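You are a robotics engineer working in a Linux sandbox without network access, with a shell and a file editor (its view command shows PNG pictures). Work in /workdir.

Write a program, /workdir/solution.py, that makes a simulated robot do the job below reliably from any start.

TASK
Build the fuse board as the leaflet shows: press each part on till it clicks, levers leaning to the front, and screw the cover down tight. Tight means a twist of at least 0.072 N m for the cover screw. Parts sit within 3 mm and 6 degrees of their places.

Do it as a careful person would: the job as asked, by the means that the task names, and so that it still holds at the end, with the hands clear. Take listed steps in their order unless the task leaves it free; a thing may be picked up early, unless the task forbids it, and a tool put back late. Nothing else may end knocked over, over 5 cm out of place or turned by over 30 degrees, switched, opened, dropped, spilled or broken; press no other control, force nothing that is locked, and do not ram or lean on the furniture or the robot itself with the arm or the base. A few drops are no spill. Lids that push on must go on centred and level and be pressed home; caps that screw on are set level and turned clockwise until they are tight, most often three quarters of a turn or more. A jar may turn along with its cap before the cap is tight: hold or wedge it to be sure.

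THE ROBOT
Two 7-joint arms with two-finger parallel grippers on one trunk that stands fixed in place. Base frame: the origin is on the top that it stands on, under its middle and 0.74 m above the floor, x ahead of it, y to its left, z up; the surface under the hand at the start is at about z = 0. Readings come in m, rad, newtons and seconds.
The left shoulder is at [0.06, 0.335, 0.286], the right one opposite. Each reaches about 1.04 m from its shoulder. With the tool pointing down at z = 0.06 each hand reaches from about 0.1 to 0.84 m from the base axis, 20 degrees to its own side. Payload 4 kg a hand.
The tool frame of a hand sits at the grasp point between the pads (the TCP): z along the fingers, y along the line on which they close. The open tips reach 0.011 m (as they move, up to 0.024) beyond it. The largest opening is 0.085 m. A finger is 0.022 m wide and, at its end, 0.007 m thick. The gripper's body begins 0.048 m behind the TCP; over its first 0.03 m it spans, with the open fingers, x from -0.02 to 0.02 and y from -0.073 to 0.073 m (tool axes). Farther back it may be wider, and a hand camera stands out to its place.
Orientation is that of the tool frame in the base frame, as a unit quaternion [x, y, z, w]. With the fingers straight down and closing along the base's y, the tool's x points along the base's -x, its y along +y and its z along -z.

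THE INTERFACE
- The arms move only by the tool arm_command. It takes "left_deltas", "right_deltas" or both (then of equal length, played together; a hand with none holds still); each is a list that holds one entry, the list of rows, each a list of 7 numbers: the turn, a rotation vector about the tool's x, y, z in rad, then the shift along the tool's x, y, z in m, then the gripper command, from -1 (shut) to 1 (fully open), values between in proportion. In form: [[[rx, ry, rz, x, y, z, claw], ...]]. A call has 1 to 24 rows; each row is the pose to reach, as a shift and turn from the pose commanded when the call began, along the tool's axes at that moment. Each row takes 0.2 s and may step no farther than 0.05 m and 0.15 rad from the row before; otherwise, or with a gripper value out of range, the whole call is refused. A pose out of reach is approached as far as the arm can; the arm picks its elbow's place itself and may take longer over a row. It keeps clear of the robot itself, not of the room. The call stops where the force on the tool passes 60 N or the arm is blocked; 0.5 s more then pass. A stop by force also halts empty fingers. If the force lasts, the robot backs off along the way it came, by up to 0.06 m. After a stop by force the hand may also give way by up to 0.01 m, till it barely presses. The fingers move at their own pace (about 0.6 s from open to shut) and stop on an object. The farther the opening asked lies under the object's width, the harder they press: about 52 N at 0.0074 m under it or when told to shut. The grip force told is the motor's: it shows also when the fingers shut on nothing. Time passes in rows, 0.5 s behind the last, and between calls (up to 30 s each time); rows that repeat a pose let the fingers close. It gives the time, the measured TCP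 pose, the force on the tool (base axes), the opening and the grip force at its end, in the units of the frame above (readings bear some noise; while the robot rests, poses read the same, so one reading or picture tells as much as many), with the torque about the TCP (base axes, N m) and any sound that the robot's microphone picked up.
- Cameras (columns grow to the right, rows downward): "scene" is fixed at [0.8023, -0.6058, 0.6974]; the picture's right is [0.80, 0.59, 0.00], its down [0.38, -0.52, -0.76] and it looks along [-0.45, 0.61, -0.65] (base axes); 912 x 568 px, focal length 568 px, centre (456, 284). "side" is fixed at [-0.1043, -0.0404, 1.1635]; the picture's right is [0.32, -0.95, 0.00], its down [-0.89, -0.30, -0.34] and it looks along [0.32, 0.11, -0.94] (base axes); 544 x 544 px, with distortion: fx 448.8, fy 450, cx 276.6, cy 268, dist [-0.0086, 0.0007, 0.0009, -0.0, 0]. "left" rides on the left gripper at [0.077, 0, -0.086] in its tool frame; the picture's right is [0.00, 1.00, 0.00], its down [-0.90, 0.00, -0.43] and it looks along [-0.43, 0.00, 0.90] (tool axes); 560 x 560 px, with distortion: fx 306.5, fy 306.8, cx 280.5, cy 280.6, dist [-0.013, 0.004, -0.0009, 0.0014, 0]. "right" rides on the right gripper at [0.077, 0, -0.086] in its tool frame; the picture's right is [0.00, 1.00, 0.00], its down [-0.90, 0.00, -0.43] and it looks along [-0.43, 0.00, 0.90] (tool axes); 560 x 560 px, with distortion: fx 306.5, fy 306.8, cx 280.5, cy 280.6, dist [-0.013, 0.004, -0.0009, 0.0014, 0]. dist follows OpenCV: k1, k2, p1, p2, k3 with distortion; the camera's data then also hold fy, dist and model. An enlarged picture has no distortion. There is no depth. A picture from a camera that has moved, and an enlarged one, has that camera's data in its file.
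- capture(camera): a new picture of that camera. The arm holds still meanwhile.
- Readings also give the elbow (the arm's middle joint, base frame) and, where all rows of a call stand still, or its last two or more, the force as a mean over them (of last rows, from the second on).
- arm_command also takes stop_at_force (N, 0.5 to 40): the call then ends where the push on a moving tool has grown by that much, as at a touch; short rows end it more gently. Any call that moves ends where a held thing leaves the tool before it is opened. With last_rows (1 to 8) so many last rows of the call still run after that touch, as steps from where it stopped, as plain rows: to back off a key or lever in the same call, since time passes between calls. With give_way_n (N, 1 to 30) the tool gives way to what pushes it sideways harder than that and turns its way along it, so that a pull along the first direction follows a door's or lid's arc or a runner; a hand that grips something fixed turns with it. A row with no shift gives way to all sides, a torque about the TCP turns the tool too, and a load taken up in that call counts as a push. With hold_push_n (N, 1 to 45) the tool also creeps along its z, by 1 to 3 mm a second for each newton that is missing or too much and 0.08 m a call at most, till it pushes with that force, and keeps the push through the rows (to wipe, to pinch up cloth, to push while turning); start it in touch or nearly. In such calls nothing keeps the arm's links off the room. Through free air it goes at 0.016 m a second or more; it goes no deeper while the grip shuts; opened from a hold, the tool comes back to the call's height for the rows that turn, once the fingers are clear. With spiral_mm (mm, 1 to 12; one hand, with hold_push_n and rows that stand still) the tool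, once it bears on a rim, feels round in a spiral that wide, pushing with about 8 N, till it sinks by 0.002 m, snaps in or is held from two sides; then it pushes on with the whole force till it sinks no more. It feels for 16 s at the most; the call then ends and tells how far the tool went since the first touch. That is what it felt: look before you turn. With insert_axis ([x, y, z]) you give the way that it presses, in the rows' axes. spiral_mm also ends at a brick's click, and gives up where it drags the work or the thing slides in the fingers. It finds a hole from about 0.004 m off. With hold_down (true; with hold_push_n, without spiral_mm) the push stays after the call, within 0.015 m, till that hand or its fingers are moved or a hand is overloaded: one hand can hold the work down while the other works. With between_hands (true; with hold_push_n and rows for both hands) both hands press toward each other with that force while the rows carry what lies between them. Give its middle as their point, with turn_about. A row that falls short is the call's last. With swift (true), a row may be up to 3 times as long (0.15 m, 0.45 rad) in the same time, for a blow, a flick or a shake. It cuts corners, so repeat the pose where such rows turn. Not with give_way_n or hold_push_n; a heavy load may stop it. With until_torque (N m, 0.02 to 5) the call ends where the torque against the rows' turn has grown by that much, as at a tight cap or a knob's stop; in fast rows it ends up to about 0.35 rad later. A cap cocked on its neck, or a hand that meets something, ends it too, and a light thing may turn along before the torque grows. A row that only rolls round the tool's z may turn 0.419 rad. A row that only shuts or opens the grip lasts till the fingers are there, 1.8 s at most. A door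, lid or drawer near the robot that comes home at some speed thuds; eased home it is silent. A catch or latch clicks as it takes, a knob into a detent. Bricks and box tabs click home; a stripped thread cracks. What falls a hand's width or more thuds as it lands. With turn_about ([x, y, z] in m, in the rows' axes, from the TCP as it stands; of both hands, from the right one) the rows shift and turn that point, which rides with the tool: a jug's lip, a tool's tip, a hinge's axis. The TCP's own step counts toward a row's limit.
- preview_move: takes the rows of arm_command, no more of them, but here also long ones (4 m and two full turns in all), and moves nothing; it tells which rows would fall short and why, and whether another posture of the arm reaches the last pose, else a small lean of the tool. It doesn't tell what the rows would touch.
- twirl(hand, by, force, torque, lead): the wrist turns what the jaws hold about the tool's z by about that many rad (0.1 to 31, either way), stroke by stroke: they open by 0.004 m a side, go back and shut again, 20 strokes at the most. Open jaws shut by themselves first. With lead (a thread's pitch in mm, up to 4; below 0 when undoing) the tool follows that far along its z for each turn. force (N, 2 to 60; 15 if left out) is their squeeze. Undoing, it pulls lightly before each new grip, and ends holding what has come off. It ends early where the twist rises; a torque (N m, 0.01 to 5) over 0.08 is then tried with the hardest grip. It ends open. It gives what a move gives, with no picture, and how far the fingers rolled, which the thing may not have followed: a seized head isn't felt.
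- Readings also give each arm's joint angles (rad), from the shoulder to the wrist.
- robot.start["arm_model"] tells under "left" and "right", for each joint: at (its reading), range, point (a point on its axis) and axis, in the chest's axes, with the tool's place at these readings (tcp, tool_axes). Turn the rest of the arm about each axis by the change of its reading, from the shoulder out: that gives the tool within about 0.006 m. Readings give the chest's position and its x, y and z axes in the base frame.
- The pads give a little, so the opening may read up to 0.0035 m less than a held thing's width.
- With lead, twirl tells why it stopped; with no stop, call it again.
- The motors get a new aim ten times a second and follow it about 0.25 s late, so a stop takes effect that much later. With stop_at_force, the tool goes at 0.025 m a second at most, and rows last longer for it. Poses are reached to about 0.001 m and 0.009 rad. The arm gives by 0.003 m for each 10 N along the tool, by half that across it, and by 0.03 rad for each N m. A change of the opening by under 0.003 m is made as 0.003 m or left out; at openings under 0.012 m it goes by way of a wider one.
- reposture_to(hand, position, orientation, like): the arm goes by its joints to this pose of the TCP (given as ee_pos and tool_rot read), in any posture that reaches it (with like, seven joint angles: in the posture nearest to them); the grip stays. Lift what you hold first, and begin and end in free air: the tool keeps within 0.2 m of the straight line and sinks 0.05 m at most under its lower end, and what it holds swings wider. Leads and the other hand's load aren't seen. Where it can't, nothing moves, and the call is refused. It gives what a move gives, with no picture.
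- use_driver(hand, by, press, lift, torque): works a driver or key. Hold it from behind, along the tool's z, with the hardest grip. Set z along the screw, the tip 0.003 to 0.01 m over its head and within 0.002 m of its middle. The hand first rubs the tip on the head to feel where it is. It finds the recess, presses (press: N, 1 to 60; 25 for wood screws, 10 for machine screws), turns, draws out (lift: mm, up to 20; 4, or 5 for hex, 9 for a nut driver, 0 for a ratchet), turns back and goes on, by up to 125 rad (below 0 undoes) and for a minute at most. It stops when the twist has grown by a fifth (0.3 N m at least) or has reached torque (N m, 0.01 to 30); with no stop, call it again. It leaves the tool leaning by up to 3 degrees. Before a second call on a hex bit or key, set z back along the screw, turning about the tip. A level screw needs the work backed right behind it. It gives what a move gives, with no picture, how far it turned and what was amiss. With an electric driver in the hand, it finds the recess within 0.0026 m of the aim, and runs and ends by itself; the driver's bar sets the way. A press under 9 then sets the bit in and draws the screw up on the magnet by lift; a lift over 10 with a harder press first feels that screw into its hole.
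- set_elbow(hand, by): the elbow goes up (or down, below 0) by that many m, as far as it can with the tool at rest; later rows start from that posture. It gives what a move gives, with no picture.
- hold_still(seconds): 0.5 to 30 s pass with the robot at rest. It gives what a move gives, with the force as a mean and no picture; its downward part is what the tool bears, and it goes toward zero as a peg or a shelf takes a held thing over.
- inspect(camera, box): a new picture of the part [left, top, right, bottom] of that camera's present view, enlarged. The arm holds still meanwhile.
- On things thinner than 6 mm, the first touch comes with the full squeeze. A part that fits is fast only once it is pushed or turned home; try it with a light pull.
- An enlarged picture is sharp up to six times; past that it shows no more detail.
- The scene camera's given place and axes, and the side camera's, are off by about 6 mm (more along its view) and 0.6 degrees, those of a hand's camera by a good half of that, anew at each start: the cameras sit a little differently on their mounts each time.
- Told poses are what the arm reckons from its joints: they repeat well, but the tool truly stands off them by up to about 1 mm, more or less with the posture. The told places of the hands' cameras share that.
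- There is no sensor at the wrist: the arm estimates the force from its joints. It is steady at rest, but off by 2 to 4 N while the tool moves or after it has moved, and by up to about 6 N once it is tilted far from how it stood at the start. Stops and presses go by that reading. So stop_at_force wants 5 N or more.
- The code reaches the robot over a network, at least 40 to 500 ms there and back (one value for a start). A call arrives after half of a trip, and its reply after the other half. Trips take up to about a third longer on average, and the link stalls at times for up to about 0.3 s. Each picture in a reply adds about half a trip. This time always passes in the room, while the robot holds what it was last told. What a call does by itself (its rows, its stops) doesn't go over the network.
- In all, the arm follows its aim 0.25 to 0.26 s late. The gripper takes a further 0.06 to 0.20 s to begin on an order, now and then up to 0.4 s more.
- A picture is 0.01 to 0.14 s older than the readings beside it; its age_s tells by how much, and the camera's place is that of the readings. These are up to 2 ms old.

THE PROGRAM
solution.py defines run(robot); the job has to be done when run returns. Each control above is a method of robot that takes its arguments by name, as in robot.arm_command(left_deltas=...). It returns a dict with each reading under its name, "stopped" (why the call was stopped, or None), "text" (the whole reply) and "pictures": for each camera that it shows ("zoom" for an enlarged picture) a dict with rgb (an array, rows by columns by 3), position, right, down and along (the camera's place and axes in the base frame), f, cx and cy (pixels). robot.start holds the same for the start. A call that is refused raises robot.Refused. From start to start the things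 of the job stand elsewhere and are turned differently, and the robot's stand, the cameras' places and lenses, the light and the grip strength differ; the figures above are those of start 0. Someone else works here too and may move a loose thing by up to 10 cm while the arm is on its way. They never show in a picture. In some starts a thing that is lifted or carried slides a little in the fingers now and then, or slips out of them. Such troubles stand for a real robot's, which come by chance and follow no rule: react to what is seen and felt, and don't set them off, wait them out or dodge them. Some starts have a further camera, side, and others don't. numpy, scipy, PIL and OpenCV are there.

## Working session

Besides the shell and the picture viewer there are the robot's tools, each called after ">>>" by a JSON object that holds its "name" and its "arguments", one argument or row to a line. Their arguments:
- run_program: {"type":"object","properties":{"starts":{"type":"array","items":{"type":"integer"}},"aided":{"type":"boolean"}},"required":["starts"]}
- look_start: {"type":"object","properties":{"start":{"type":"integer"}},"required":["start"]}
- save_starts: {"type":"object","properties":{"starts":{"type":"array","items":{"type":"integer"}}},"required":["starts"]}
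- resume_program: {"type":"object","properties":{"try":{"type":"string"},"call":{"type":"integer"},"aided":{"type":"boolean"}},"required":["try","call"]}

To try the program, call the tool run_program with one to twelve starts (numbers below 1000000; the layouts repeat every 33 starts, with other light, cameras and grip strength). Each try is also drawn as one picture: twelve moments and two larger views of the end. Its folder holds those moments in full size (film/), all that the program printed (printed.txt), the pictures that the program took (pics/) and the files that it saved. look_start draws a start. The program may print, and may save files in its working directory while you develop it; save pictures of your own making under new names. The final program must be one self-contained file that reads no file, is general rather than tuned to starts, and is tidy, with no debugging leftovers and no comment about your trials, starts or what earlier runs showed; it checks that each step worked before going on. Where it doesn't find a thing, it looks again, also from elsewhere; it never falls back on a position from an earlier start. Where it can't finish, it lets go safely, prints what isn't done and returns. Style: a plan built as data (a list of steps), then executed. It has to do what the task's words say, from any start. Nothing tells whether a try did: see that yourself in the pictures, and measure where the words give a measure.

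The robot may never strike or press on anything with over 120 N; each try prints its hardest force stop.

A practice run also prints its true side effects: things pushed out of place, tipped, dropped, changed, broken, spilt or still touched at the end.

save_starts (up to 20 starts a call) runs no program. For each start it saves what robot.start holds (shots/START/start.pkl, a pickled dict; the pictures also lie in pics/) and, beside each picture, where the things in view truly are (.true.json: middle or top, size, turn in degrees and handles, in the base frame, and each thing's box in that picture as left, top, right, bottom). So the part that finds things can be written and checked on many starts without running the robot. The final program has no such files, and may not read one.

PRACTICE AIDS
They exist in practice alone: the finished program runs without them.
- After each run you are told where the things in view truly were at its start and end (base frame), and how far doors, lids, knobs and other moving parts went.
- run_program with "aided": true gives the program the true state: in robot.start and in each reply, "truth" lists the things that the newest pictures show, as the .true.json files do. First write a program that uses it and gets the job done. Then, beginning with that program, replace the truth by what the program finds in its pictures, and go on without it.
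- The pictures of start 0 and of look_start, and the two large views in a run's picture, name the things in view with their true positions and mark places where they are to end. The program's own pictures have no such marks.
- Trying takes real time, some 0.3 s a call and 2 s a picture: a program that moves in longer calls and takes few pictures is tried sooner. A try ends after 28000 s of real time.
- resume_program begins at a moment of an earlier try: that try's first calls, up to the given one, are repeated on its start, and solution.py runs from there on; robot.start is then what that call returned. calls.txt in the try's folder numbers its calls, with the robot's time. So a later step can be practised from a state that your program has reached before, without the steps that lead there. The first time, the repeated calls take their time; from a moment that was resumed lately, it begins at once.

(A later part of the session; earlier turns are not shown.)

```bash
cd /workdir && cat src/f_arm.py src/g_planner.py src/h_pilot.py
```

```text
# ---------------------------------------------------------------- one arm of the robot

ROW_SHIFT, ROW_TURN = 0.042, 0.13
CALL_SHIFT, CALL_TURN = 0.45, 1.5   # beyond these, the rows of one call get too inexact
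PARKED = np.array([12 * DEG, 0.25, 0, 1.0, 0, 1.3, 0])
GIVE = 0.3 * MM                     # how far the arm gives for each newton


class Snag(Exception):
    """Something went otherwise than planned; the step can be taken up again from how things now stand."""


class Stuck(Exception):
    """The job can't be finished."""


class Arm:
    def __init__(self, robot, side):
        self.robot, self.side = robot, side
        start = robot.start
        self.chain = Chain(start["arm_model"][side], pose(start["chest position"], np.array(start["chest axes"]).T))
        self.shapes = link_shapes(self.chain)
        self.outward = np.sign(self.chain.shoulder[1])
        self.parked = PARKED * self.chain.signs * np.where(np.arange(7) == 0, self.outward, 1)
        self.mount = np.zeros(6)
        self.load = self.grip = None
        self.claw, self.heard = FULL_OPENING, ""
        self.read(start)
        self.lens = start["pictures"][side]
        axes = np.column_stack([self.lens[name] for name in ("right", "down", "along")])
        self.camera = inv(self.pose) @ pose(self.lens["position"], Rotation.from_matrix(axes).as_matrix())

    def read(self, reply):
        self.pose = pose(reply[self.side + "_ee_pos"], Rotation.from_quat(reply[self.side + "_tool_rot"]).as_matrix())
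        self.q = np.array(reply[self.side + "_joint angles"])
        self.force, self.torque = np.array(reply[self.side + "_ft_force"]), np.array(reply[self.side + "_wrist_torque"])
        self.opening, self.squeeze = reply[self.side + "_opening"] / MM, reply[self.side + "_gripper_force"]
        self.heard += str(reply.get("heard") or "")
        if self.load:
            self.load.pose = self.pose @ inv(self.grip.pose)
        return reply

    def call(self, control, **arguments):
        try:
            return self.read(getattr(self.robot, control)(**arguments))
        except self.robot.Refused as refusal:
            raise Snag(f"{control} was refused: {refusal}") from refusal

    def hold(self, thing, grip):
        self.load, self.grip = thing, grip
        if thing:
            thing.pose = self.pose @ inv(grip.pose)

    @property
    def pads(self):
        """The tool's frame, moved to where the pads hold."""
        return self.pose @ shift(z=(fingertip(self.grip.width) - 8) * MM)

    def grips(self, grip):
        """Whether the fingers press on something that is as wide as a grip."""
        return self.squeeze > 8 and -4.5 < self.opening - grip.width < 3

    def links(self, q):
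        """The arm's links as bodies, for one posture or for many."""
        frames = self.chain.links(q)
        return list(zip(self.shapes, (np.eye(4), *(frames[..., joint, :, :] for joint in (1, 3, 5)))))

    def bodies(self):
        return [(gripper_shape(round(np.clip(self.opening, 0, FULL_OPENING))), self.pose), *self.links(self.q)]

    def step(self, steps, **options):
        """One call, with a row for each step from the present aim. Tells why it was stopped on the way, if it was."""
        rows = np.array([[*rotvec(step), *step[:3, 3], 2 * self.claw / FULL_OPENING - 1] for step in steps])
        return self.call("arm_command", **{self.side + "_deltas": [rows.tolist()]}, **options)["stopped"]

    def play(self, poses, **options):
        """The same through any number of poses."""
        stopped, poses = None, list(poses)
        while poses and not stopped:
            poses[:1] = line(self.pose, poses[0], ROW_SHIFT + 3 * MM, ROW_TURN + 0.008)
            near = list(itertools.takewhile(lambda T: np.all(np.less(gap(self.pose, T), (CALL_SHIFT, CALL_TURN))), poses[:24]))
            stopped = self.step(inv(self.pose) @ np.array(near), **options)
            if not stopped and np.any(np.greater(gap(self.pose, near[-1]), (0.02, 0.1))):
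                stopped = "it fell short"
            poses = poses[len(near):]
        return stopped

    def run(self, poses):
        """A move through free air, which has to arrive."""
        for rows in (poses, poses[-1:]):
            if stopped := self.play(rows):
                raise Snag(f"the {self.side} arm was stopped: {stopped}")
            if np.all(np.less(gap(self.pose, poses[-1]), (4 * MM, 0.04))):
                return
        raise Snag(f"the {self.side} arm fell short")

    def trim(self, goal):
        """Works off what the joints' friction leaves of a move, unless something is in the way."""
        resting = self.force
        for _ in range(4):
            if np.abs(self.pose - goal)[:2, 3].max() > 0.35 * MM and np.linalg.norm(self.force - resting) < 5:
                self.play([goal])

    def go(self, goal, step=0.025):
        self.run(line(self.pose, goal, step))

    def feel(self, goal, force, step=4 * MM):
        """Moves toward goal slowly. Tells whether the tool met something on the way."""
        return bool(self.play(line(self.pose, goal, step), stop_at_force=force))

    def bear(self, push, resting):
        """Shifts the aim so that the force on the tool, over what it read at rest, comes nearer to a push straight down."""
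        self.play([pose((self.force - resting - push * Z) * GIVE) @ self.pose])

    def ease(self, resting):
        """Lets a downward push go, without leaving the place."""
        for _ in range(6):
            if self.force[2] - resting[2] > 4:
                self.bear(0, resting)

    def seek(self, force, width):
        """Presses straight down, and feels round in a spiral where it doesn't sink."""
        self.play([self.pose] * 2, hold_push_n=force, spiral_mm=width, insert_axis=(-self.pose[2, :3]).tolist())

    def roll(self, angle, **options):
        """Turns the load clockwise about its own z, as seen from above."""
        angles = np.linspace(0, angle, math.ceil(abs(angle) / 0.14) + 1)[1:]
        return self.step([inv(self.grip.pose) @ turn(-Z * each) @ self.grip.pose for each in angles], **options)

    def rise(self, height):
        """Goes straight up, also from where it presses on something."""
        self.play(line(self.pose, raised(self.pose, height), 0.015))

    def set_claw(self, opening):
        self.claw = min(opening, FULL_OPENING)
        self.play([self.pose] * 2)

    def reposture(self, goal, posture):
        self.call("reposture_to", hand=self.side, position=goal[:3, 3].tolist(), like=posture.tolist(),
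                  orientation=Rotation.from_matrix(goal[:3, :3]).as_quat().tolist())

    def picture(self, point=None, span=0.0):
        """A new picture of the hand's camera: whole, or enlarged to a span on each side of a point."""
        if point is None:
            return self.robot.capture(camera=self.side)["pictures"][self.side]
        whole = View(self.lens, self.pose @ self.camera, self.mount)
        half = np.clip(span / whole.grain(point), whole.size / 12, whole.size / 2)
        middle = np.clip(whole.project(point), half, whole.size - half)
        return self.robot.inspect(camera=self.side, box=[round(v) for v in (*middle - half, *middle + half)])["pictures"]["zoom"]


# ---------------------------------------------------------------- planning

HOVER = 0.06                        # how far above a grip the hand arrives and leaves
STANDOFF = 0.075                    # the same, along the tool, where two hands meet
SNUG, ROOMY = 1.0 * MM, 18 * MM
DETOUR = 2.5                        # what it costs to change the grip on the way
SLACK = 7                           # mm by which the fingers open to let go in a tight place
MEETING_ROOM = np.array([[0.28, -0.2, 0.16], [0.5, 0.2, 0.36]])


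@dataclass
class Berth:
    """Where a thing is to go."""
    poses: list                     # any of these will do
    way: np.ndarray                 # the offsets from it by which the thing comes, from the top down
    lean: float                     # how far the tool may lean there
    roll: float = 0.0               # how far the tool has to roll there; a thing that isn't rolled is let go

    def path(self, tool):
        rolled = [tool @ turn(Z * angle) for angle in np.arange(0.25, self.roll + 0.25, 0.25)]
        return np.array([*through([pose(offset) @ tool for offset in (*self.way, np.zeros(3))]), *rolled])


@dataclass
class Meeting:
    pose: np.ndarray                # of the thing, in the air
    grip: Grip                      # of the hand that takes it


def through(corners, step=0.012):
    return np.concatenate([corners[:1], *(line(A, B, step) for A, B in itertools.pairwise(corners))])


def from_above(tool):
    """Whether the fingers point down enough, and shut level enough, to work on the bench."""
    return tool[2, 2] < -0.4 and abs(tool[2, 1]) < 0.4


def resting_grip(thing, grip):
    """Whether a thing in a grip can be set down in one of the ways in which it usually lies."""
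    return any(from_above(rest @ grip.pose) for rest in thing.rests)


def descent(tool):
    return through([raised(tool, HOVER), tool])


def advance(tool):
    return through([tool @ shift(z=-STANDOFF), tool])


def sweep(chain, knots):
    """The tool's poses, half a row apart, as the joints go evenly from knot to knot and pause at each."""
    poses, shares = [], np.linspace(0, 1, 60)
    for a, b in itertools.pairwise(knots):
        dense = chain.tool(a + shares[:, None] * (b - a))
        shifts = np.linalg.norm(np.diff(dense[:, :3, 3], axis=0), axis=1) / ROW_SHIFT
        turns = np.linalg.norm(np.diff(dense[:, :3, :3], axis=0), axis=(1, 2)) / math.sqrt(2) / ROW_TURN
        progress = np.cumsum([0, *np.maximum(shifts, turns) + 1e-9])
        even = np.interp(np.linspace(0, progress[-1], 2 * math.ceil(progress[-1]) + 1)[1:], progress, shares)
        poses += list(chain.tool(a + np.append(even, [1, 1])[:, None] * (b - a)))
    return np.array(poses)


def straight(corners):
    """The same along straight lines."""
    poses = []
    for A, B in itertools.pairwise(corners):
        count = 2 * len(line(A, B, ROW_SHIFT, ROW_TURN))
        poses += [between(A, B, min(1, (i + 1) / count)) for i in range(count + 2)]
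    return np.array(poses)


class Planner:
    """Knows what stands where, and finds grips, places and routes that touch nothing."""

    def __init__(self, arms, box, things, fixtures):
        self.arms, self.box, self.things, self.fixtures = arms, box, things, fixtures
        self.floor = 0.0            # the hands stay above it
        self.bench = None           # the sides of an area that is known to be bench
        self.random = np.random.default_rng(0)

    def other(self, arm):
        return self.arms[1 - self.arms.index(arm)]

    def bodies(self, *without):
        return self.fixtures + [(thing.bulk or thing.shape, thing.pose) for thing in self.things
                                if thing.pose is not None and thing not in without and not (thing.nest and thing.nest[0] in without)]

    def room(self, shape, poses, bodies, limit):
        return np.minimum(shape.clearance(poses, bodies, limit), shape.lowest(poses) - self.floor)

    @staticmethod
    def links_clear(arm, postures, bodies, room):
        """Whether the links keep clear of the bodies, and the hand and wrist of their own arm."""
        foot, (upper, frames), fore, wrist = arm.links(postures)
        gaps = [shape.clearance(at, bodies, room) for shape, at in ((upper, frames), fore, wrist)] + [wrist[0].lowest(wrist[1])]
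        for shape, at in (wrist, (gripper_shape(60), arm.chain.tool(postures))):
            gaps += [shape.clearance(at, [foot], room), shape.clearance(np.linalg.inv(frames) @ at, [(upper, np.eye(4))], room)]
        return np.min(gaps) >= room

    def stance(self, arm, path, bodies):
        """Postures in which the arm can go along a short path, or None."""
        postures, costs = (values[0] for values in arm.chain.postures(path[:1]))
        for k in np.argsort(costs)[:5]:
            if np.isfinite(costs[k]) and (along := arm.chain.follow(arm.chain.settle(postures[k], path[0]), path)) is not None:
                if self.links_clear(arm, along[[0, -1]], bodies, 20 * MM):
                    return along
        return None

    def reaches(self, arm, path, *without, busy=()):
        """Whether an arm can go along a short path, with the other one parked or where it is busy."""
        other = self.other(arm)
        return self.stance(arm, path, self.bodies(*without) + (busy or other.links(other.parked))) is not None

    @staticmethod
    def ranked(arm, tools, costs):
        """The reachable ones of many tool poses as (cost, index), the easiest first."""
        costs = costs + arm.chain.postures(tools)[1].min(1) + 2.5 * (1 + tools[:, 2, 2]) if len(tools) else np.zeros(0)
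        return [(costs[k], k) for k in np.argsort(costs) if np.isfinite(costs[k])]

    # ------------------------------------------------------------ taking and setting down

    def fits(self, arm, thing, at, grip):
        """What it costs for want of room to take or leave a thing at a pose; infinite where it can't be done."""
        tool, bodies = at @ grip.pose, self.bodies(thing)
        wide, shut, path = gripper_shape(grip.ready), gripper_shape(grip.width), descent(tool)
        if min(shut.lowest(tool), wide.lowest(tool), wide.clearance(path, [(thing.shape, at)], 2 * SNUG).min()) < SNUG:
            return math.inf
        room = min(wide.clearance(path, bodies, ROOMY).min(), shut.clearance(tool[None], bodies, ROOMY).min())
        return 0.6 * (1 - room / ROOMY) ** 2 if room > 2.5 * SNUG and self.reaches(arm, path, thing) else math.inf

    def everyway(self, thing, extra=0.0):
        """All (arm, grip, cost) that there are for a thing."""
        return [(arm, grip, grip.cost + extra) for arm in self.arms for grip in thing.grips]

    def holds(self, thing, at, choices):
        """Those of the (arm, grip, cost) that can take a thing at a pose, about the best first."""
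        queue = []
        for arm in self.arms:
            own = [(grip, cost) for who, grip, cost in choices if who is arm and from_above(at @ grip.pose)]
            tools = at @ np.array([grip.pose for grip, _ in own]).reshape(-1, 4, 4)
            queue += [(cost, id(arm), k, False, arm, own[k][0]) for cost, k in self.ranked(arm, tools, [cost for _, cost in own])]
        while queue:
            queue.sort()
            cost, *order, checked, arm, grip = queue.pop(0)
            if checked:
                yield arm, grip, cost
            elif np.isfinite(extra := self.fits(arm, thing, at, grip)):
                queue.append((cost + extra, *order, True, arm, grip))

    def docking(self, arm, thing, grip, berth):
        """The cost of bringing a thing in a grip to its berth, and the pose it then has; None where it can't be done."""
        targets = np.array([T for T in berth.poses if (T @ grip.pose)[2, 2] < -math.cos(berth.lean)]).reshape(-1, 4, 4)
< truncated lines 308-330 >
...(inv(T), places + 0.01 * Z)) for shape, T in near], axis=0) > 0.04]
        poses = np.array([pose(place) @ spun @ rest for place in places for spun in ROUND[::2]]).reshape(-1, 4, 4)
        corners = grid(*zip(thing.shape.low, thing.shape.high)) @ poses[:, :2, :3].transpose(0, 2, 1) + poses[:, None, :2, 3]
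        return poses[(corners @ self.bench[:, :2].T + self.bench[:, 2]).max((1, 2)) < 0]

    def stopover(self, arm, thing, grip, takers, away_from=None):
        """A free pose on the bench at which an arm can leave a thing for one of the takers; or None."""
        poses, costs, bodies = [], [], self.bodies(thing)
        for rest in thing.rests:
            able = sorted((t for t in takers if from_above(rest @ t[1].pose)), key=lambda t: t[2] + 2.5 * (rest @ t[1].pose)[2, 2])
            if able and from_above(rest @ grip.pose):
                poses += list(spots := self.spots(thing, rest))
                costs += list(np.min([who.chain.postures(spots @ theirs.pose)[1].min(1) + cost for taker in self.arms
                                      for who, theirs, cost in [t for t in able if t[0] is taker][:2]], axis=0))
        poses = np.array(poses).reshape(-1, 4, 4)
        costs = np.add(costs, 1.5 * np.linalg.norm(poses[:, :2, 3] - thing.pose[:2, 3], axis=1))
        if away_from is not None:
            costs[np.linalg.norm(poses[:, :3, 3] - away_from, axis=1) < thing.shape.radius + 0.17] = math.inf
        free = (poses[k] for _, k in self.ranked(arm, poses @ grip.pose, costs) if thing.shape.clearance(poses[k:k + 1], bodies, 0.025)[0] >= 0.025)
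        return next((at for at in itertools.islice(free, 150)
                     if self.fits(arm, thing, at, grip) < 0.1 and next(self.holds(thing, at, takers), None)), None)

    def clearings(self, arm):
        """Poses of the tool, just above the bench, with room all round for what it holds; first the place that it came from."""
        thing, hand, bodies = arm.load, gripper_shape(FULL_OPENING), self.bodies(arm.load)
        tips = gripper_shape(arm.grip.width)
        places = self.spots(thing, UPRIGHT)
        if thing.seen:
            origin = apply(thing.seen.pose, thing.shape.middle) * (1, 1, 0)
            if np.linalg.norm(thing.middle[:2] - origin[:2]) < 0.03:
                yield raised(arm.pose, 3 * MM - tips.lowest(arm.pose))
            places = np.concatenate([places, pose(origin) @ np.array([turn(Z * yaw_of(thing.seen.pose)) @ spun for spun in ROUND[::6]])])
        tools = raised(places @ turn(X * math.pi), tips.high[2] + 3 * MM)
        ranks = self.ranked(arm, tools, 3 * np.linalg.norm(tools[:, :2, 3] - arm.pose[:2, 3], axis=1))
        for margin, (_, k) in itertools.product((0.04, 0.008), ranks):
            load = tools[k] @ inv(arm.grip.pose)
            load = raised(load, -thing.shape.lowest(load))
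            if min(2 * hand.clearance(tools[k:k + 1], bodies, margin)[0], thing.shape.clearance(load[None], bodies, margin)[0]) >= margin:
                if self.reaches(arm, descent(tools[k]), thing):
                    yield tools[k]

    def passers(self, thing, finishers):
        """All (arm, grip, cost) with which a thing can be set down for one of the finishers; failing those, handed to one."""
        rests = [rest for rest in thing.rests if any(from_above(rest @ grip.pose) for _, grip, _ in finishers)]
        return [hold for hold in self.everyway(thing) if any(from_above(rest @ hold[1].pose) for rest in rests)] \
            or [(arm, grip, cost) for arm, grip, cost in self.everyway(thing)
                if any(who is not arm and self.compatible(grip, theirs, 4 * SNUG) for who, theirs, _ in finishers)]

    @staticmethod
    def compatible(one, two, room):
        """Whether each of two hands can come to its grip on a thing, and leave it, while the other one holds."""
        return all(gripper_shape(moving.ready).clearance(advance(moving.pose), [(gripper_shape(still.width), still.pose)], room).min() >= room
                   for moving, still in ((one, two), (two, one)))

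    def meeting(self, giver, thing, grip, takers):
        """How the other arm can take a thing over in the air in one of the takers' grips; or None."""
        taker, hand = self.other(giver), gripper_shape(grip.ready)
        options = [(theirs, cost) for who, theirs, cost in sorted(takers, key=lambda t: t[2])
                   if who is taker and self.compatible(grip, theirs, 4 * SNUG)][:4]
        if not options:
            return None
        count, bodies = 1500, self.bodies(thing)
        poses = np.tile(np.eye(4), (count, 1, 1))
        poses[:, :3, :3], poses[:, :3, 3] = Rotation.random(count, self.random).as_matrix(), self.random.uniform(*MEETING_ROOM, (count, 3))
        poses = poses @ pose(-thing.shape.middle)
        poses = poses[(poses @ grip.pose)[:, 2, 2] < -0.1]
        costs = giver.chain.postures(poses @ grip.pose)[1].min(1) + 2.5 * (poses @ grip.pose)[:, 2, 2] + 3 * poses[:, 2, 3]
        costs += self.box.shape.beyond(apply(inv(self.box.pose), poses[:, :3, 3] * (1, 1, 0))) < 0.04
        ranks = sorted((cost, k, i) for i, (theirs, own) in enumerate(options)
                       for cost, k in self.ranked(taker, poses @ theirs.pose, costs + own))
        for _, k, i in ranks[:60]:
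            theirs = options[i][0]
            leaving, coming = advance(poses[k] @ grip.pose)[::-1], advance(poses[k] @ theirs.pose)
            if min(self.room(shape, at, bodies, 0.04).min() for shape, at in
                   ((hand, leaving), (gripper_shape(theirs.ready), coming), (thing.shape, poses[k:k + 1]))) < 0.04:
                continue
            if (along := self.stance(giver, leaving, bodies + [(gripper_shape(theirs.width), coming[-1])])) is not None:
                if self.stance(taker, coming, bodies + giver.links(along[0]) + [(hand, leaving[0])]) is not None:
                    return Meeting(poses[k], theirs)
        return None

    def first_holds(self, thing, finishers):
        """Arms and grips to take a thing with, the best first: those that can finish, or pass it on to one that can."""
        direct = list(itertools.islice(self.holds(thing, thing.pose, finishers), 4))
        every = self.holds(thing, thing.pose, self.everyway(thing, DETOUR))
        hopeless = []
        for arm, grip, cost in itertools.islice(every, 10):
            while direct and direct[0][2] < cost + DETOUR / 2:
                yield direct.pop(0)[:2]
            if self.meeting(arm, thing, grip, finishers) or self.stopover(arm, thing, grip, finishers) is not None:
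                yield arm, grip
            else:
                hopeless.append((arm, grip))
        yield from [hold[:2] for hold in direct] + hopeless

    def blocker(self, thing):
        """A loose part that keeps the hands from a thing, or None."""
        near = [other for other in self.things if other.loose and other.part and other is not thing and other.pose is not None]
        for other in sorted(near, key=lambda other: np.linalg.norm(other.middle - thing.middle) - other.shape.radius)[:4]:
            without = Planner(self.arms, self.box, [kept for kept in self.things if kept is not other], self.fixtures)
            if next(without.holds(thing, thing.pose, self.everyway(thing)), None):
                return other
        return None

    # ------------------------------------------------------------ routes

    def route(self, arm, goal, then=()):
        """Rows that take the tool to goal in a posture from which it can go on along then; or None."""
        chain, hand = arm.chain, gripper_shape(round(max(arm.opening, arm.claw)))
        moving = [(hand, np.eye(4))] + ([(arm.load.shape, inv(arm.grip.pose))] if arm.load else [])
        bodies = self.bodies(arm.load) + self.other(arm).bodies()
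        postures, costs = (values[0] for values in chain.postures(goal[None]))
        order = [k for k in np.argsort(costs + 0.04 * ((postures - arm.q) ** 2).sum(1))[:3] if np.isfinite(costs[k])]
        ends = [chain.settle(postures[k], goal) for k in order]

        def above(T, level):
            """The pose, if any, straight above T at which all that moves is as high as level."""
            short = level - min(shape.lowest(T @ at) for shape, at in moving)
            return [raised(T, short)] if short > 0.01 else []

        def lifted(q, level, aside=(0, 0)):
            for T in above(chain.tool(q), level):
                along = chain.follow(q, line(chain.tool(q), shift(*aside) @ T, 0.04))
                yield q - 0.3 * np.eye(7)[1] * chain.signs if along is None else along[-1]

        def candidates():
            for level in (0.0, 0.13, 0.2, 0.3, 0.44):
                yield straight([arm.pose, *above(arm.pose, level), *above(goal, level), goal])
                for end in ends:
                    yield sweep(chain, [arm.q, *lifted(arm.q, level), *lifted(end, level), end])
            for end in ends * 20:
                first, last = (lifted(q, self.random.uniform(0.1, 0.35), self.random.normal(0, 0.06, 2)) for q in (arm.q, end))
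                detour = [(arm.q + end + arm.parked) / 3 + self.random.normal(0, 0.4, 7)][:self.random.integers(2)]
                yield sweep(chain, [arm.q, *first, *detour, *last, end])

        def crowding(path):
            """A cost for passing close to things; infinite where it is too close."""
            away = np.minimum(*(np.linalg.norm(path[:, :3, 3] - T[:3, 3], axis=1) + 0.05 * np.linalg.norm(path[:, :3, :3] - T[:3, :3], axis=(1, 2))
                                for T in (arm.pose, goal)))
            rooms = np.min([self.room(shape, path @ at, bodies, ROOMY) for shape, at in moving], axis=0)
            wanted = min(rooms[[0, -1]].min(), 4 * MM) - 2 * MM + 0.2 * away
            return math.inf if np.any(rooms < np.minimum(wanted / 2, 6 * MM)) else 3 * (np.minimum(wanted, ROOMY) - rooms).max().clip(0) / ROOMY

        best, least = None, math.inf
        for tried, path in enumerate(candidates()):
            if least < costs.min() + 0.5 + 0.05 * tried:
                break
            cost = 0.003 * len(path) + crowding(path)
            if cost < least and (along := chain.follow(arm.q, np.array([*path, *then]))) is not None:
                if (cost := cost + chain.strain(along[len(path) - 1])) < least and self.links_clear(arm, along[1::2], bodies, 8 * MM):
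                    best, least = path[1::2], cost
        return best


# ---------------------------------------------------------------- moving about

ALL_ROUND = np.arange(12) * 30 * DEG
WATCH_DISTANCE = 0.28


def sight_lines(tilt, count):
    """Directions all round that are tilt degrees off the vertical."""
    return spin(Z, np.arange(count) * 2 * math.pi / count) @ spin(Y, tilt * DEG) @ -Z


def eye_pose(eye, target, heading):
    """The tool pose from which the hand's camera, on the side of heading, sees target well clear of the fingers."""
    ahead = unit(np.subtract(target, eye))
    side = unit(np.cross(ahead, (math.cos(heading), math.sin(heading), 0)))
    return pose(eye, np.column_stack([np.cross(side, ahead), side, ahead])) @ turn(Y * 8 * DEG) @ pose(-CAMERA)


class Pilot:
    """Takes the arms along planned routes, one at a time."""

    def __init__(self, planner):
        self.planner = planner
        self.trails = {arm: [] for arm in planner.arms}

    def drive(self, arm, goal, then=()):
        """Tells whether there was a route."""
        if (rows := self.planner.route(arm, goal, then)) is None:
            return False
        if len(rows) > 6:
            self.trails[arm] = [*rows[-2::-1], arm.pose]
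        arm.run(rows)
        return True

    def retrace(self, arm):
        """Backs out of a tight place by the way that the arm came."""
        trail, self.trails[arm] = self.trails[arm], []
        if trail and gap(arm.pose, trail[0])[0] < 0.05:
            arm.run([*line(arm.pose, trail[0], 0.02), *trail])

    def park(self, arm):
        """Takes an arm up and aside, and straightens out its joints if they have wound up."""
        goal = arm.chain.tool(arm.parked)
        if gap(arm.pose, goal)[0] > 0.02 and not self.drive(arm, goal):
            self.retrace(arm)
            if not self.drive(arm, goal):
                arm.rise(max(0.42 - arm.pose[2, 3], 0))
        if np.abs(arm.q - arm.parked).max() > 0.7 and arm.pose[2, 3] > 0.38:
            arm.reposture(goal, arm.parked)

    def travel(self, arm, goal, then=(), alone=True):
        """Brings the tool to goal, the other arm out of the way first. Tells whether there was a route."""
        if alone:
            self.park(self.planner.other(arm))
        if self.drive(arm, goal, then):
            return True
        self.park(arm)
        return self.drive(arm, goal, then)

    def aim(self, arms, target, distance, sights, headings=ALL_ROUND, busy=()):
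        """Brings one of the arms' cameras to see target along the best of the (direction, cost). Gives that arm, or None."""
        planner, bodies = self.planner, self.planner.bodies() + list(busy)
        tools = np.array([eye_pose(target - distance * sight, target, heading) for sight, _ in sights for heading in headings])
        roomy = planner.room(gripper_shape(FULL_OPENING), tools, bodies, 0.03) >= 0.03
        tools, costs = tools[roomy], np.repeat([cost for _, cost in sights], len(headings))[roomy]
        ranks = sorted((cost, i, k) for i, arm in enumerate(arms) for cost, k in planner.ranked(arm, tools, costs))
        reachable = ((arms[i], tools[k]) for _, i, k in ranks[:150] if planner.reaches(arms[i], tools[k:k + 1], busy=busy))
        return next((arm for arm, tool in itertools.islice(reachable, 3) if self.travel(arm, tool, alone=not busy)), None)

    def overlook(self, arms, target, distance, headings=ALL_ROUND):
        """The same, from above."""
        sights = [(-Z, 0.0)] + [(sight, tilt / 40) for tilt in (20, 40) for sight in sight_lines(tilt, 8)]
        return self.aim(arms, target, distance, sights, headings)

    def watch(self, worker, at, marks):
        """Brings the idle arm's camera to see points on the worker's load at a pose, from where the worker's own can't judge them."""
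        tool, target = at @ worker.grip.pose, marks.mean(0)
        along = worker.chain.follow(worker.q, line(worker.pose, tool, 0.02))
        down = [(gripper_shape(worker.grip.width + SLACK), tool), *worker.links(worker.q if along is None else along[-1])]
        own, bodies = unit(target - apply(tool, CAMERA)), self.planner.bodies(worker.load) + down
        sights = [(sight, 5 * (1 - in_sight(target - WATCH_DISTANCE * sight, marks, bodies).mean())
                   + 2 * (sight @ tool[:3, 0]) ** 2 + 2 * (sight @ own) ** 2) for tilt in (35, 50, 65) for sight in sight_lines(tilt, 16)]
        helper = self.planner.other(worker)
        helper.claw = FULL_OPENING
        return self.aim([helper], target, WATCH_DISTANCE, sights, busy=[*worker.bodies(), *down, (worker.load.shape, at)])
```

```bash
cd /workdir && sed -n 152,182p src/g_planner.py && cat src/i_scout.py
```

```text
                queue.append((cost + extra, *order, True, arm, grip))

    def docking(self, arm, thing, grip, berth):
        """The cost of bringing a thing in a grip to its berth, and the pose it then has; None where it can't be done."""
        targets = np.array([T for T in berth.poses if (T @ grip.pose)[2, 2] < -math.cos(berth.lean)]).reshape(-1, 4, 4)
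        bodies = self.bodies(thing)
        for cost, k in self.ranked(arm, targets @ grip.pose, 0.0):
            tool = targets[k] @ grip.pose
            path = berth.path(tool)
            if self.room(gripper_shape(grip.width), path, bodies, SNUG).min() < SNUG:
                continue
            if not berth.roll and self.room(gripper_shape(grip.width + SLACK), descent(tool), bodies, SNUG).min() < SNUG:
                continue
            if self.reaches(arm, path, thing):
                return cost + 5 * (1 + tool[2, 2]), targets[k]
        return None

    def finishers(self, thing, berth):
        """All (arm, grip, cost) with which a thing can go to its berth."""
        return [(arm, grip, grip.cost + found[0]) for arm in self.arms for grip in thing.grips
                if (found := self.docking(arm, thing, grip, berth))]

    def spots(self, thing, rest):
        """Free poses on the bench, as an array."""
        near = self.bodies(thing) + [arm.links(arm.q)[0] for arm in self.arms]
        places = grid(*(np.arange(low, high, 0.035) for low, high in BENCH.T), [0])
        places = places[(places[:, :2] @ self.bench[:, :2].T + self.bench[:, 2]).max(1) < 0]
        places = places[np.min([shape.distance(apply(inv(T), places + 0.01 * Z)) for shape, T in near], axis=0) > 0.04]
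        poses = np.array([pose(place) @ spun @ rest for place in places for spun in ROUND[::2]]).reshape(-1, 4, 4)
        corners = grid(*zip(thing.shape.low, thing.shape.high)) @ poses[:, :2, :3].transpose(0, 2, 1) + poses[:, None, :2, 3]
        return poses[(corners @ self.bench[:, :2].T + self.bench[:, 2]).max((1, 2)) < 0]


# ---------------------------------------------------------------- looking

SURVEY_FLOOR = 0.41                 # till the bench is known, the hands stay above this
WIDE_VIEWS = [                      # arm, camera's place, what it looks at, heading in degrees
    (1, (0.38, -0.13, 0.55), (0.2, -0.13, 0), 20), (1, (0.47, -0.22, 0.55), (0.5, -0.22, 0), 10),
    (1, (0.42, -0.43, 0.55), (0.3, -0.38, 0), -15), (0, (0.4, 0.52, 0.55), (0.22, 0.54, 0), 25),
    (0, (0.46, 0.42, 0.55), (0.48, 0.42, 0), 10), (0, (0.4, 0.13, 0.55), (0.24, 0.13, 0), -25),
    (0, (0.55, 0.08, 0.57), (0.78, 0, 0), -20)]
FOUND = 0.33                        # the grade from which a sighting counts
TRUST = 0.06                        # by how much a new idea of a thing's pose has to beat the old one
RAW_SPREAD = np.array([8 * MM, 8 * MM, 8 * MM, 0.02, 0.02, 0.04])       # the errors of a view before calibration
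VIEW_SPREAD = np.array([1.5 * MM, 1.5 * MM, MM, 0.004, 0.004, 0.006])   # and after it
GRIP_SPREAD = np.array([3 * MM, 0.8 * MM, 3 * MM, 0.012, 0.1, 0.012])
PLACE_SPREAD = np.array([2 * MM, 1.5 * MM, 2 * MM, 0.015, 0.03, 0.015])


class Scout:
    """Keeps the poses of the things up to date from the hands' pictures."""

    def __init__(self, planner, pilot):
        self.planner, self.pilot, self.box = planner, pilot, planner.box

    def look(self, arm, at=None, span=0.0):
        """A view from an arm's camera; enlarged to span around a point, if one is given."""
        robot = [body for each in self.planner.arms for body in each.bodies()] + [(shape, np.eye(4)) for shape in mast_shapes()]
        return View(arm.picture(at, span), arm.pose @ arm.camera, arm.mount, robot)

    def vacant(self, thing, at, *without):
        """Whether a thing at a pose would be clear of all else that is known."""
        others = [(shape.envelope, T) for shape, T in self.planner.bodies(thing, *without)]
        return thing.shape.clearance(at[None], others, SNUG)[0] > -3.5 * MM

    def note(self, thing, seen):
        thing.pose, thing.seen = seen.pose, seen
        for other in self.planner.things:
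            if other.nest and other.nest[0] is thing:
                other.pose = seen.pose @ other.nest[1]

    def find(self, things, areas, views, fallen=True):
        """Searches areas (view, middle, span) for things and gives each its best sighting that is vacant. Tells those found."""
        sightings, bodies = [], self.planner.bodies(*things)
        for view, middle, span in areas:
            plans = cache(partial(Plan, view, middle=middle, span=span, bodies=bodies))
            for thing in things:
                for template in thing.templates[:None if fallen else len(thing.rests)]:
                    known = [(thing.pose, TRUST)] if thing.pose is not None and thing.template_at(thing.pose) is template else []
                    for guess, trust in known + [(guess, 0) for guess in plans(template.cell).search(template, 3)]:
                        if self.vacant(thing, guess, *things) and not any(
                                other is thing and np.all(np.less(gap(guess, seen.pose), (2 * template.cell, 0.12))) for _, seen, other in sightings):
                            seen = examine(template, guess, views, bodies, 2 * template.cell)
                            sightings.append((seen.grade + trust, seen, thing))
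        missing = list(things)
        for _, seen, thing in sorted(sightings, key=lambda entry: -entry[0]):
            if thing in missing and seen.grade > FOUND and self.vacant(thing, seen.pose, *missing):
                self.note(thing, seen)
                missing.remove(thing)
        return [thing for thing in things if thing not in missing]

    def refine(self, thing, views):
        """Fits a thing that has been found more closely, and checks which way round it is."""
        bodies, middle = self.planner.bodies(thing), pose(thing.shape.middle)
        seen = examine(thing.seen.template, thing.pose, views, bodies, 3 * MM)
        if template := thing.template_at(turned := seen.pose @ middle @ HALF_TURN @ inv(middle)):
            if (other := examine(template, turned, views, bodies, 3 * MM)).grade > seen.grade + TRUST:
                seen = other
        if seen.grade > FOUND:
            self.note(thing, seen)
        return seen

    def sight(self, thing, view, spread, reaches):
        """A fixed thing as one view shows it, with all the errors of that view."""
        return fit(thing.shape, thing.pose, [view], thing.pose, spread, reaches, self.planner.bodies(thing))

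    def calibrate(self, views):
        """Finds how the cameras truly sit on the hands, from (arm, view) of the box."""
        for reaches in ((10 * MM, 6 * MM, 3 * MM, 2 * MM), (3 * MM, 2 * MM, MM)):
            fits = [(arm, view, self.sight(self.box, view, RAW_SPREAD, reaches)) for arm, view in views
                    if view.shows(apply(self.box.pose, self.box.shape.vertices)).mean() > 0.6]
            sightings = [(arm.side, view.told, inv(view.pose) @ seen.pose, seen.doubt) for arm, view, seen in fits if seen.support > 0.45]
            self.box.pose = calibrate(self.box.pose, sightings, {arm.side: arm.mount for arm in self.planner.arms})

    def fence(self):
        """Keeps the hands from the board behind the things and the wall at their side, and notes where the bench surely is."""
        points = np.vstack([apply(T, shape.vertices) for shape, T in self.planner.bodies()[len(self.planner.fixtures):]] + [np.zeros(3)])
        self.planner.bench = ConvexHull(points[:, :2]).equations
        local = apply(inv(self.box.pose), points[:-1]) / MM
        back, left = max(local[:, 1].max(), 400), local[:, 0].min() - 150
        self.planner.fixtures += [(Shape([solid]), self.box.pose) for solid in (
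            block("", both(1500), (back, back + 200), (0, SURVEY_FLOOR / MM)), block("", (left - 300, left), both(1500), (0, 1500)))]
        self.planner.floor = 0.0

    def survey(self):
        """Finds all things from above and calibrates the cameras on the box."""
        planner, arms, areas, views = self.planner, self.planner.arms, [], []
        for arm in arms:
            arm.claw = FULL_OPENING
            arm.rise(max(SURVEY_FLOOR + 0.04 - arm.pose[2, 3], 0))
        planner.floor = SURVEY_FLOOR

        def take(arm, target):
            views.append((arm, view := self.look(arm)))
            areas.append((view, np.array(target), 0.32))

        for index, eye, target, heading in WIDE_VIEWS:
            if self.pilot.travel(arms[index], eye_pose(eye, target, heading * DEG)):
                take(arms[index], target)
        for view, middle, span in areas:
            last = self.box.seen
            if self.find([self.box], [(view, middle, span)], [view]) and last and last.grade * last.shown > self.box.seen.grade * self.box.seen.shown:
                self.box.pose, self.box.seen = last.pose, last
        if self.box.pose is None:
            raise Stuck("the box can't be found")
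        self.calibrate(views)
        leaflet, *others = sorted((thing for thing in planner.things if thing is not self.box and thing.rests), key=lambda thing: -thing.shape.radius)
        behind = apply(self.box.pose, (0, 0.32, 0.1))
        if arm := self.pilot.overlook(arms, behind, 0.52):
            take(arm, behind)
        if not self.find([leaflet], [(view, behind, 0.18) for _, view in views[-4:]], [view for _, view in views]):
            self.search(leaflet, behind)
        for group in (others[:1], others[1:]):
            self.find(group, areas, [view for _, view in views], fallen=False)
        self.fence()
        for arm in arms:
            bearing = math.atan2(*(self.box.middle - arm.chain.shoulder)[1::-1])
            for angle in (-85, 85, 0):
                if self.pilot.overlook([arm], self.box.middle, 0.25, bearing + (angle + np.array([0, -15, 15])) * DEG):
                    views.append((arm, self.look(arm)))
        self.calibrate(views)
        for thing in others:
            if thing.pose is None:
                self.search(thing)
            else:
                self.refine(thing, [view for _, view in views])

    def search(self, thing, start=None):
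        """Looks for a thing from many places, first near to start or to where it was last."""
        if start is None:
            start = np.median([each.middle for each in ([thing] if thing.pose is not None else self.planner.things) if each.pose is not None], axis=0)
        thing.pose = thing.nest = None
        places, bench = grid(*(np.arange(low, high, 0.2) for low, high in BENCH.T), [0.02]), self.planner.bench
        if bench is not None:
            places = places[(places[:, :2] @ bench[:, :2].T + bench[:, 2]).max(1) < 0.12]
        for place in [start * (1, 1, 0) + 0.02 * Z, *places[np.argsort(np.linalg.norm(places - start, axis=1))]]:
            with suppress(Snag):
                if arm := self.pilot.overlook([arm for arm in self.planner.arms if not arm.load], place, 0.28 + 1.2 * thing.shape.radius):
                    view = self.look(arm)
                    self.review(view, thing)
                    if self.find([thing], [(view, place, 0.22)], [view]):
                        self.refine(thing, [view])
                        return
        raise Stuck(f"the {thing.name} can't be found")

    def review(self, view, *without):
        """Checks the loose things that a view shows, and follows those that have been moved."""
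        for thing in self.planner.things:
            if thing.loose and thing.pose is not None and thing.seen and thing not in without and view.shows(thing.middle[None])[0]:
                here = examine(thing.seen.template, thing.pose, [view], self.planner.bodies(thing), 3 * MM)
                if here.shown > 0.7 and here.grade < 0.7 * FOUND:
                    before = thing.seen
                    if self.find([thing], [(view, thing.middle, 0.13)], [view]) and thing.seen.grade < 1.5 * FOUND:
                        self.note(thing, before)

    def respot(self, arm, thing):
        """Looks at a thing on the bench anew. Tells whether it is in the picture."""
        view = self.look(arm)
        self.review(view, thing)
        if not thing.nest:
            return bool(self.find([thing], [(view, thing.middle, 0.12)], [view])) and self.refine(thing, [view]).shown > 0.4
        self.refine(thing.nest[0], [view])
        seen = fit(thing.shape, thing.pose, [self.look(arm, thing.middle, 0.04)], thing.pose, VIEW_SPREAD * (1, 1, 0, 0, 0, 0),
                   (2 * MM, MM, MM / 2), self.planner.bodies(thing))
        thing.pose = seen.pose
        return seen.support > 0.35

    def centre(self, arm, shape, at):
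        """Finds a small round thing at a known height. Gives its shift from a pose, and how well the view bears that out."""
        view = self.look(arm, apply(at, shape.middle), 0.03)
        seen = best_fit(shape, at, [view], pose(at[:3, 3]), np.array([1.5, 1.5, 0, 0, 0, 0]) * MM, steps(x=(-2, 0, 2), y=(-2, 0, 2)), ())
        return seen.pose @ inv(at), seen.support

    def sense_load(self, arm, view):
        """Finds how a held thing sits between the pads. Tells how well the view bears that out."""
        thing = arm.load
        settle = partial(best_fit, thing.shape, thing.pose, [view], arm.pads, GRIP_SPREAD, bodies=self.planner.bodies(thing))
        seen = settle(steps(x=(-5, 0, 5), z=(-5, 0, 5)))
        if seen.support < 0.66:
            seen = settle(steps(x=np.arange(-14, 15, 7), z=np.arange(-14, 15, 7), pitch=np.arange(-24, 25, 12)))
        arm.hold(thing, replace(arm.grip, pose=inv(seen.pose) @ arm.pose))
        return seen.support

    def anchor(self, view, thing):
        """Shifts a view so that a fixed thing shows where it is known to be. Gives the shift; None if too little of it shows."""
        seen = self.sight(thing, view, VIEW_SPREAD, (4 * MM, 2 * MM, MM, MM / 2))
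        if seen.support < 0.4 or np.linalg.det(seen.doubt) > np.prod(VIEW_SPREAD ** 2) / 500:
            return None
        view.told = (error := thing.pose @ inv(seen.pose)) @ view.told
        return error

    def gauge(self, thing, views, anchor, holder=None):
        """Fits a thing, held or in place, as views show it against a fixed one. The first view is the holder's, if there is one."""
        errors = [self.anchor(view, anchor) for view in views]
        own = errors[0] if holder and errors[0] is not None else np.eye(4)
        frame = own @ holder.pads if holder else thing.pose @ pose(thing.shape.middle)
        seen = best_fit(thing.shape, own @ thing.pose, [view for view, error in zip(views, errors) if error is not None], frame,
                        PLACE_SPREAD, [*steps(x=(0, -3, 3)), *steps(z=(-3, 3))], self.planner.bodies(thing))
        if own is errors[0]:
            holder.hold(thing, replace(holder.grip, pose=inv(seen.pose) @ own @ holder.pose))
        return seen
```

```bash
cd /workdir && cat src/j_hands.py src/z_plan.py
```

```text
# ---------------------------------------------------------------- taking, passing on and setting down

SMALL = 0.02                        # the radius under which a thing shows well only in enlarged pictures
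TOUCH = 9                           # newtons by which the push grows when the hand meets something


class Hands:
    """Gets a thing into the grip that its berth calls for."""

    def __init__(self, planner, pilot, scout):
        self.planner, self.pilot, self.scout = planner, pilot, scout

    def holder(self, thing):
        return next((arm for arm in self.planner.arms if arm.load is thing), None)

    def arrive(self, arm, path, alone=True):
        """Brings the tool to the start of a short path that it has to follow next."""
        if not self.pilot.travel(arm, path[0], path, alone):
            raise Snag(f"no route for the {arm.side} arm")

    def see_load(self, arm):
        """Looks at what a hand holds. Gives the view, and whether the thing could be made out in it."""
        thing, before = arm.load, arm.load.middle
        if not arm.grips(arm.grip):
            raise Snag(f"the {thing.name} is no longer held as it was")
        view = self.scout.look(arm)
        support = self.scout.sense_load(arm, view) if thing.shape.radius > SMALL else 1
        return view, support > (0.45 if np.linalg.norm(thing.middle - before) < 4 * MM else 0.62)

    def check_load(self, arm):
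        """The same in free air, where a thing that can't be made out is laid down to be taken anew. Gives the view."""
        thing, (view, clear) = arm.load, self.see_load(arm)
        if not clear:
            arm.play([arm.pose] * 2)
            if arm.grips(arm.grip):
                self.lay_down(arm)
                self.scout.search(thing)
            raise Snag(f"the {thing.name} can't be made out in the hand")
        return view

    def approach(self, thing, holds):
        """Brings a hand over a thing for the first of the (arm, grip) that has a route, and gives that pair or None."""
        for arm, grip in itertools.islice(holds, 6):
            path, arm.claw = descent(thing.pose @ grip.pose), grip.ready
            if self.pilot.travel(arm, path[0], path):
                return arm, grip
        return None

    def pick(self, thing, arm, grip):
        """Takes the thing over which the hand hovers."""
        for _ in range(3):
            before = thing.pose
            if not self.scout.respot(arm, thing):
                self.scout.search(thing)
            distance, angle = gap(before, thing.pose)
            tool = thing.pose @ grip.pose
            if gap(arm.pose, raised(tool, HOVER))[0] > 0.02 or angle > 0.3 or self.planner.fits(arm, thing, thing.pose, grip) == math.inf:
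                raise Snag(f"the {thing.name} is not as it was")
            arm.go(raised(tool, HOVER))
            if distance < 5 * MM:
                break
        if arm.feel(tool, TOUCH) and arm.pose[2, 3] > tool[2, 3] + 2.5 * MM:
            arm.go(raised(tool, HOVER))
            raise Snag(f"the hand met something over the {thing.name}")
        arm.set_claw(0)
        if not arm.grips(grip):
            width = arm.opening
            arm.set_claw(max(grip.ready, width + SLACK))
            arm.go(raised(tool, HOVER))
            raise Snag(f"the fingers shut to {width:.0f} mm at the {thing.name}")
        thing.nest, thing.home = None, thing.pose if thing.home is None else thing.home
        arm.hold(thing, grip)
        arm.go(raised(arm.pose, HOVER), 0.012)
        self.check_load(arm)

    def let_go(self, arm, opening, at):
        """Leaves the held thing at a pose, and rises clear of it."""
        thing = arm.load
        arm.hold(None, None)
        thing.pose = at
        arm.set_claw(opening)
        arm.rise(HOVER)

    def set_down(self, arm, at):
        """Sets the held thing on the bench."""
        thing = arm.load
        self.arrive(arm, descent(at @ arm.grip.pose))
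        self.scout.review(self.check_load(arm), thing)
        tool = at @ arm.grip.pose
        if not self.scout.vacant(thing, at) or gripper_shape(arm.grip.width).lowest(tool) < 0:
            raise Snag(f"the {thing.name} can't be set down as planned")
        arm.go(raised(tool, HOVER))
        resting = arm.force
        if not arm.feel(raised(tool, 6 * MM), TOUCH):
            arm.feel(raised(tool, -3 * MM), 5, 1.2 * MM)
        if arm.pose[2, 3] > tool[2, 3] + 5 * MM:
            arm.go(raised(tool, HOVER))
            raise Snag(f"something is under the {thing.name}")
        arm.ease(resting)
        self.let_go(arm, arm.grip.ready, at)
        if not self.scout.respot(arm, thing):
            self.scout.search(thing)

    def lay_down(self, arm):
        """Lowers what a hand holds, however it sits there, till it touches a free part of the bench, and lets go."""
        thing = arm.load
        for tool in itertools.islice(self.planner.clearings(arm), 5):
            top = raised(tool, thing.shape.radius + HOVER)
            if np.allclose(tool[:2], arm.pose[:2]) or self.pilot.travel(arm, top, through([top, tool])):
                resting = arm.force
                arm.feel(tool, 6)
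                arm.ease(resting)
                return self.let_go(arm, FULL_OPENING, thing.pose)
        raise Stuck(f"there is no place to set the {thing.name} down")

    def hand_over(self, giver, meeting):
        thing, taker, grip = giver.load, self.planner.other(giver), meeting.grip
        self.arrive(giver, advance(meeting.pose @ giver.grip.pose)[::-1])
        taker.claw = grip.ready
        self.arrive(taker, advance(thing.pose @ grip.pose), alone=False)
        giver.play([giver.pose])
        self.check_load(giver)
        if not self.planner.compatible(giver.grip, grip, 2 * SNUG):
            raise Snag(f"the {thing.name} has slid too far to be handed over")
        frame, starts = pose(thing.middle, taker.pose[:3, :3]), steps(x=(-3.5, 0, 3.5), y=(-3, 0, 3))
        tool = best_fit(thing.shape, thing.pose, [self.scout.look(taker)], frame, np.repeat([1.5 * MM, 0.01], 3), starts, ()).pose @ grip.pose
        taker.go(clear := tool @ shift(z=-STANDOFF))
        if not taker.feel(tool, TOUCH):
            taker.set_claw(0)
        if taker.claw or not taker.grips(grip):
            taker.set_claw(grip.ready)
            taker.go(clear)
            raise Snag(f"the {taker.side} hand didn't get hold of the {thing.name}")
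        giver.set_claw(giver.grip.ready)
        giver.hold(None, None)
        taker.hold(thing, grip)
        giver.go(giver.pose @ shift(z=-STANDOFF), 0.015)

    def clear_away(self, blocker, thing):
        """Moves a part that is in the way to a free place well away from a thing."""
        holds = self.planner.holds(blocker, blocker.pose, self.planner.everyway(blocker))
        if not (hold := self.approach(blocker, (hold[:2] for hold in holds))):
            raise Stuck(f"the {blocker.name} is in the way and can't be reached")
        self.pick(blocker, *hold)
        self.put_aside(hold[0], thing.middle)

    def put_aside(self, arm, away_from=None):
        planner, thing = self.planner, arm.load
        everyway = planner.everyway(thing)
        if not resting_grip(thing, arm.grip):
            if meeting := planner.meeting(arm, thing, arm.grip, [hold for hold in everyway if resting_grip(thing, hold[1])]):
                self.hand_over(arm, meeting)
                arm = planner.other(arm)
        if (at := planner.stopover(arm, thing, arm.grip, everyway, away_from)) is not None:
            return self.set_down(arm, at)
        self.lay_down(arm)
        self.scout.search(thing)

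    def bring(self, thing, berth):
        """Ends with the thing held over its berth. Gives the arm, and the pose that the thing is to get."""
        planner = self.planner
        for arm in planner.arms:
            if arm.load not in (None, thing):
                self.put_aside(arm)
        finishers = planner.finishers(thing, berth)
        for _ in range(12):
            if not (arm := self.holder(thing)):
                if hold := self.approach(thing, planner.first_holds(thing, finishers)):
                    self.pick(thing, *hold)
                elif blocker := planner.blocker(thing):
                    self.clear_away(blocker, thing)
                else:
                    self.scout.search(thing)
                    raise Snag(f"no way to take the {thing.name} is found")
            elif docking := planner.docking(arm, thing, arm.grip, berth):
                self.arrive(arm, berth.path(docking[1] @ arm.grip.pose))
                self.check_load(arm)
                if planner.docking(arm, thing, arm.grip, replace(berth, poses=[docking[1]])):
                    return arm, docking[1]
            elif meeting := planner.meeting(arm, thing, arm.grip, finishers):
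                self.hand_over(arm, meeting)
            elif (at := planner.stopover(arm, thing, arm.grip, finishers)) is not None \
                    or (at := planner.stopover(arm, thing, arm.grip, planner.passers(thing, finishers))) is not None:
                self.set_down(arm, at)
            else:
                self.put_aside(arm)
        raise Snag(f"the {thing.name} doesn't get into a good grip")

    def take_stock(self):
        """After a snag: finds out whether what was held still is."""
        for arm in self.planner.arms:
            arm.play([arm.pose] * 2)
            if (thing := arm.load) and not arm.grips(arm.grip):
                if arm.opening > 3:
                    self.lay_down(arm)
                arm.hold(None, None)
                arm.set_claw(FULL_OPENING)
                self.scout.search(thing)
        for thing in self.planner.things:
            if thing.pose is None and self.planner.bench is not None:
                self.scout.search(thing)


# ---------------------------------------------------------------- the plan

MODULES = {"isolator": "red", "surge module": "orange", "earth leakage trip": "black", "purple breaker": "purple",
           "blue breaker": "blue", "grey breaker": "grey", "yellow breaker": "yellow", "green breaker": "green", "blank": "dark"}
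SCREWS = {"left screw": -SCREW_X, "right screw": SCREW_X}
ONTO_RAIL = [(-5, 0, 92), (-5, 0, 30), (-0.2, 0, 25), (0, 0, 11)]
TRIES = 6


def make_things():
    holder = Thing("screw holder", holder_shape((-HOLDER_X, HOLDER_X)), [UPRIGHT], bulk=holder_shape(), loose=False, part=False)
    return [Thing("box", box_shape(), [UPRIGHT], loose=False), holder, screw("left screw", holder, -HOLDER_X), screw("right screw", holder, HOLDER_X),
            Thing("leaflet", leaflet_shape(), [shift(y=-95 * MM)], bulk=leaflet_bulk(), loose=False, part=False),
            *itertools.starmap(module, MODULES.items()), bar("green bar", "green"), bar("blue bar", "blue"), busbar(), cover(), driver()]


def make_plan():
    """The steps in the leaflet's order: a label, what to do, and with what. Places are in mm in the frame of the box."""
    plan = [("find everything", Fitter.survey, {})]
    plan += [(f"press on the {name}", Fitter.press_on, dict(name=name, place=(x, TRAY_Y, 30.5), way=[(0, 0, 60), (0, 0, 10)], twins=[UPRIGHT, HALF_TURN]))
             for name, x in (("green bar", -TRAY_X), ("blue bar", TRAY_X))]
    plan += [(f"press on the {name}", Fitter.press_on_rail, dict(name=name, place=(SLOTS[colour][0], RAIL_Y, 9), way=ONTO_RAIL))
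             for name, colour in MODULES.items()]
    plan += [("press on the busbar", Fitter.press_on, dict(name="busbar", place=(-27, -52, 51.5), way=[(0, 0, 50), (0, 0, 12)])),
             ("put on the cover", Fitter.put_on_cover, dict(name="cover", place=(0, 0, 40), way=[(0, 0, 62), (0, 0, 4)]))]
    plan += [(f"set the {name} in its hole", Fitter.set_screw, dict(name=name, hole=(x, 0, COVER_TOP), way=[(0, 0, 40), (0, 0, 12)]))
             for name, x in SCREWS.items()]
    plan += [(f"tighten the {name}", Fitter.tighten, dict(name=name, way=[(0, 0, 40), (0, 0, 9)])) for name in SCREWS]
    return plan + [("put the screwdriver back", Fitter.put_back, dict(name="screwdriver")), ("take the hands away", Fitter.withdraw, {})]


def carry_out(fitter, action, arguments):
    """Does one step, taking it up again after each snag."""
    for attempt in range(TRIES):
        try:
            if attempt:
                fitter.hands.take_stock()
            return action(fitter, **arguments)
        except Snag as snag:
            print(f"  {snag}")
    raise Stuck("it went wrong too often")


def run(robot):
    fitter, plan = Fitter(robot, make_things()), make_plan()
    for index, (label, action, arguments) in enumerate(plan):
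        print(label)
        try:
            carry_out(fitter, action, arguments)
        except Exception as reason:
            fitter.give_up()
            print(f"Stopped: {reason}. Not done: {'; '.join(step[0] for step in plan[index:])}.")
            return
    print("The fuse board is built.")
```

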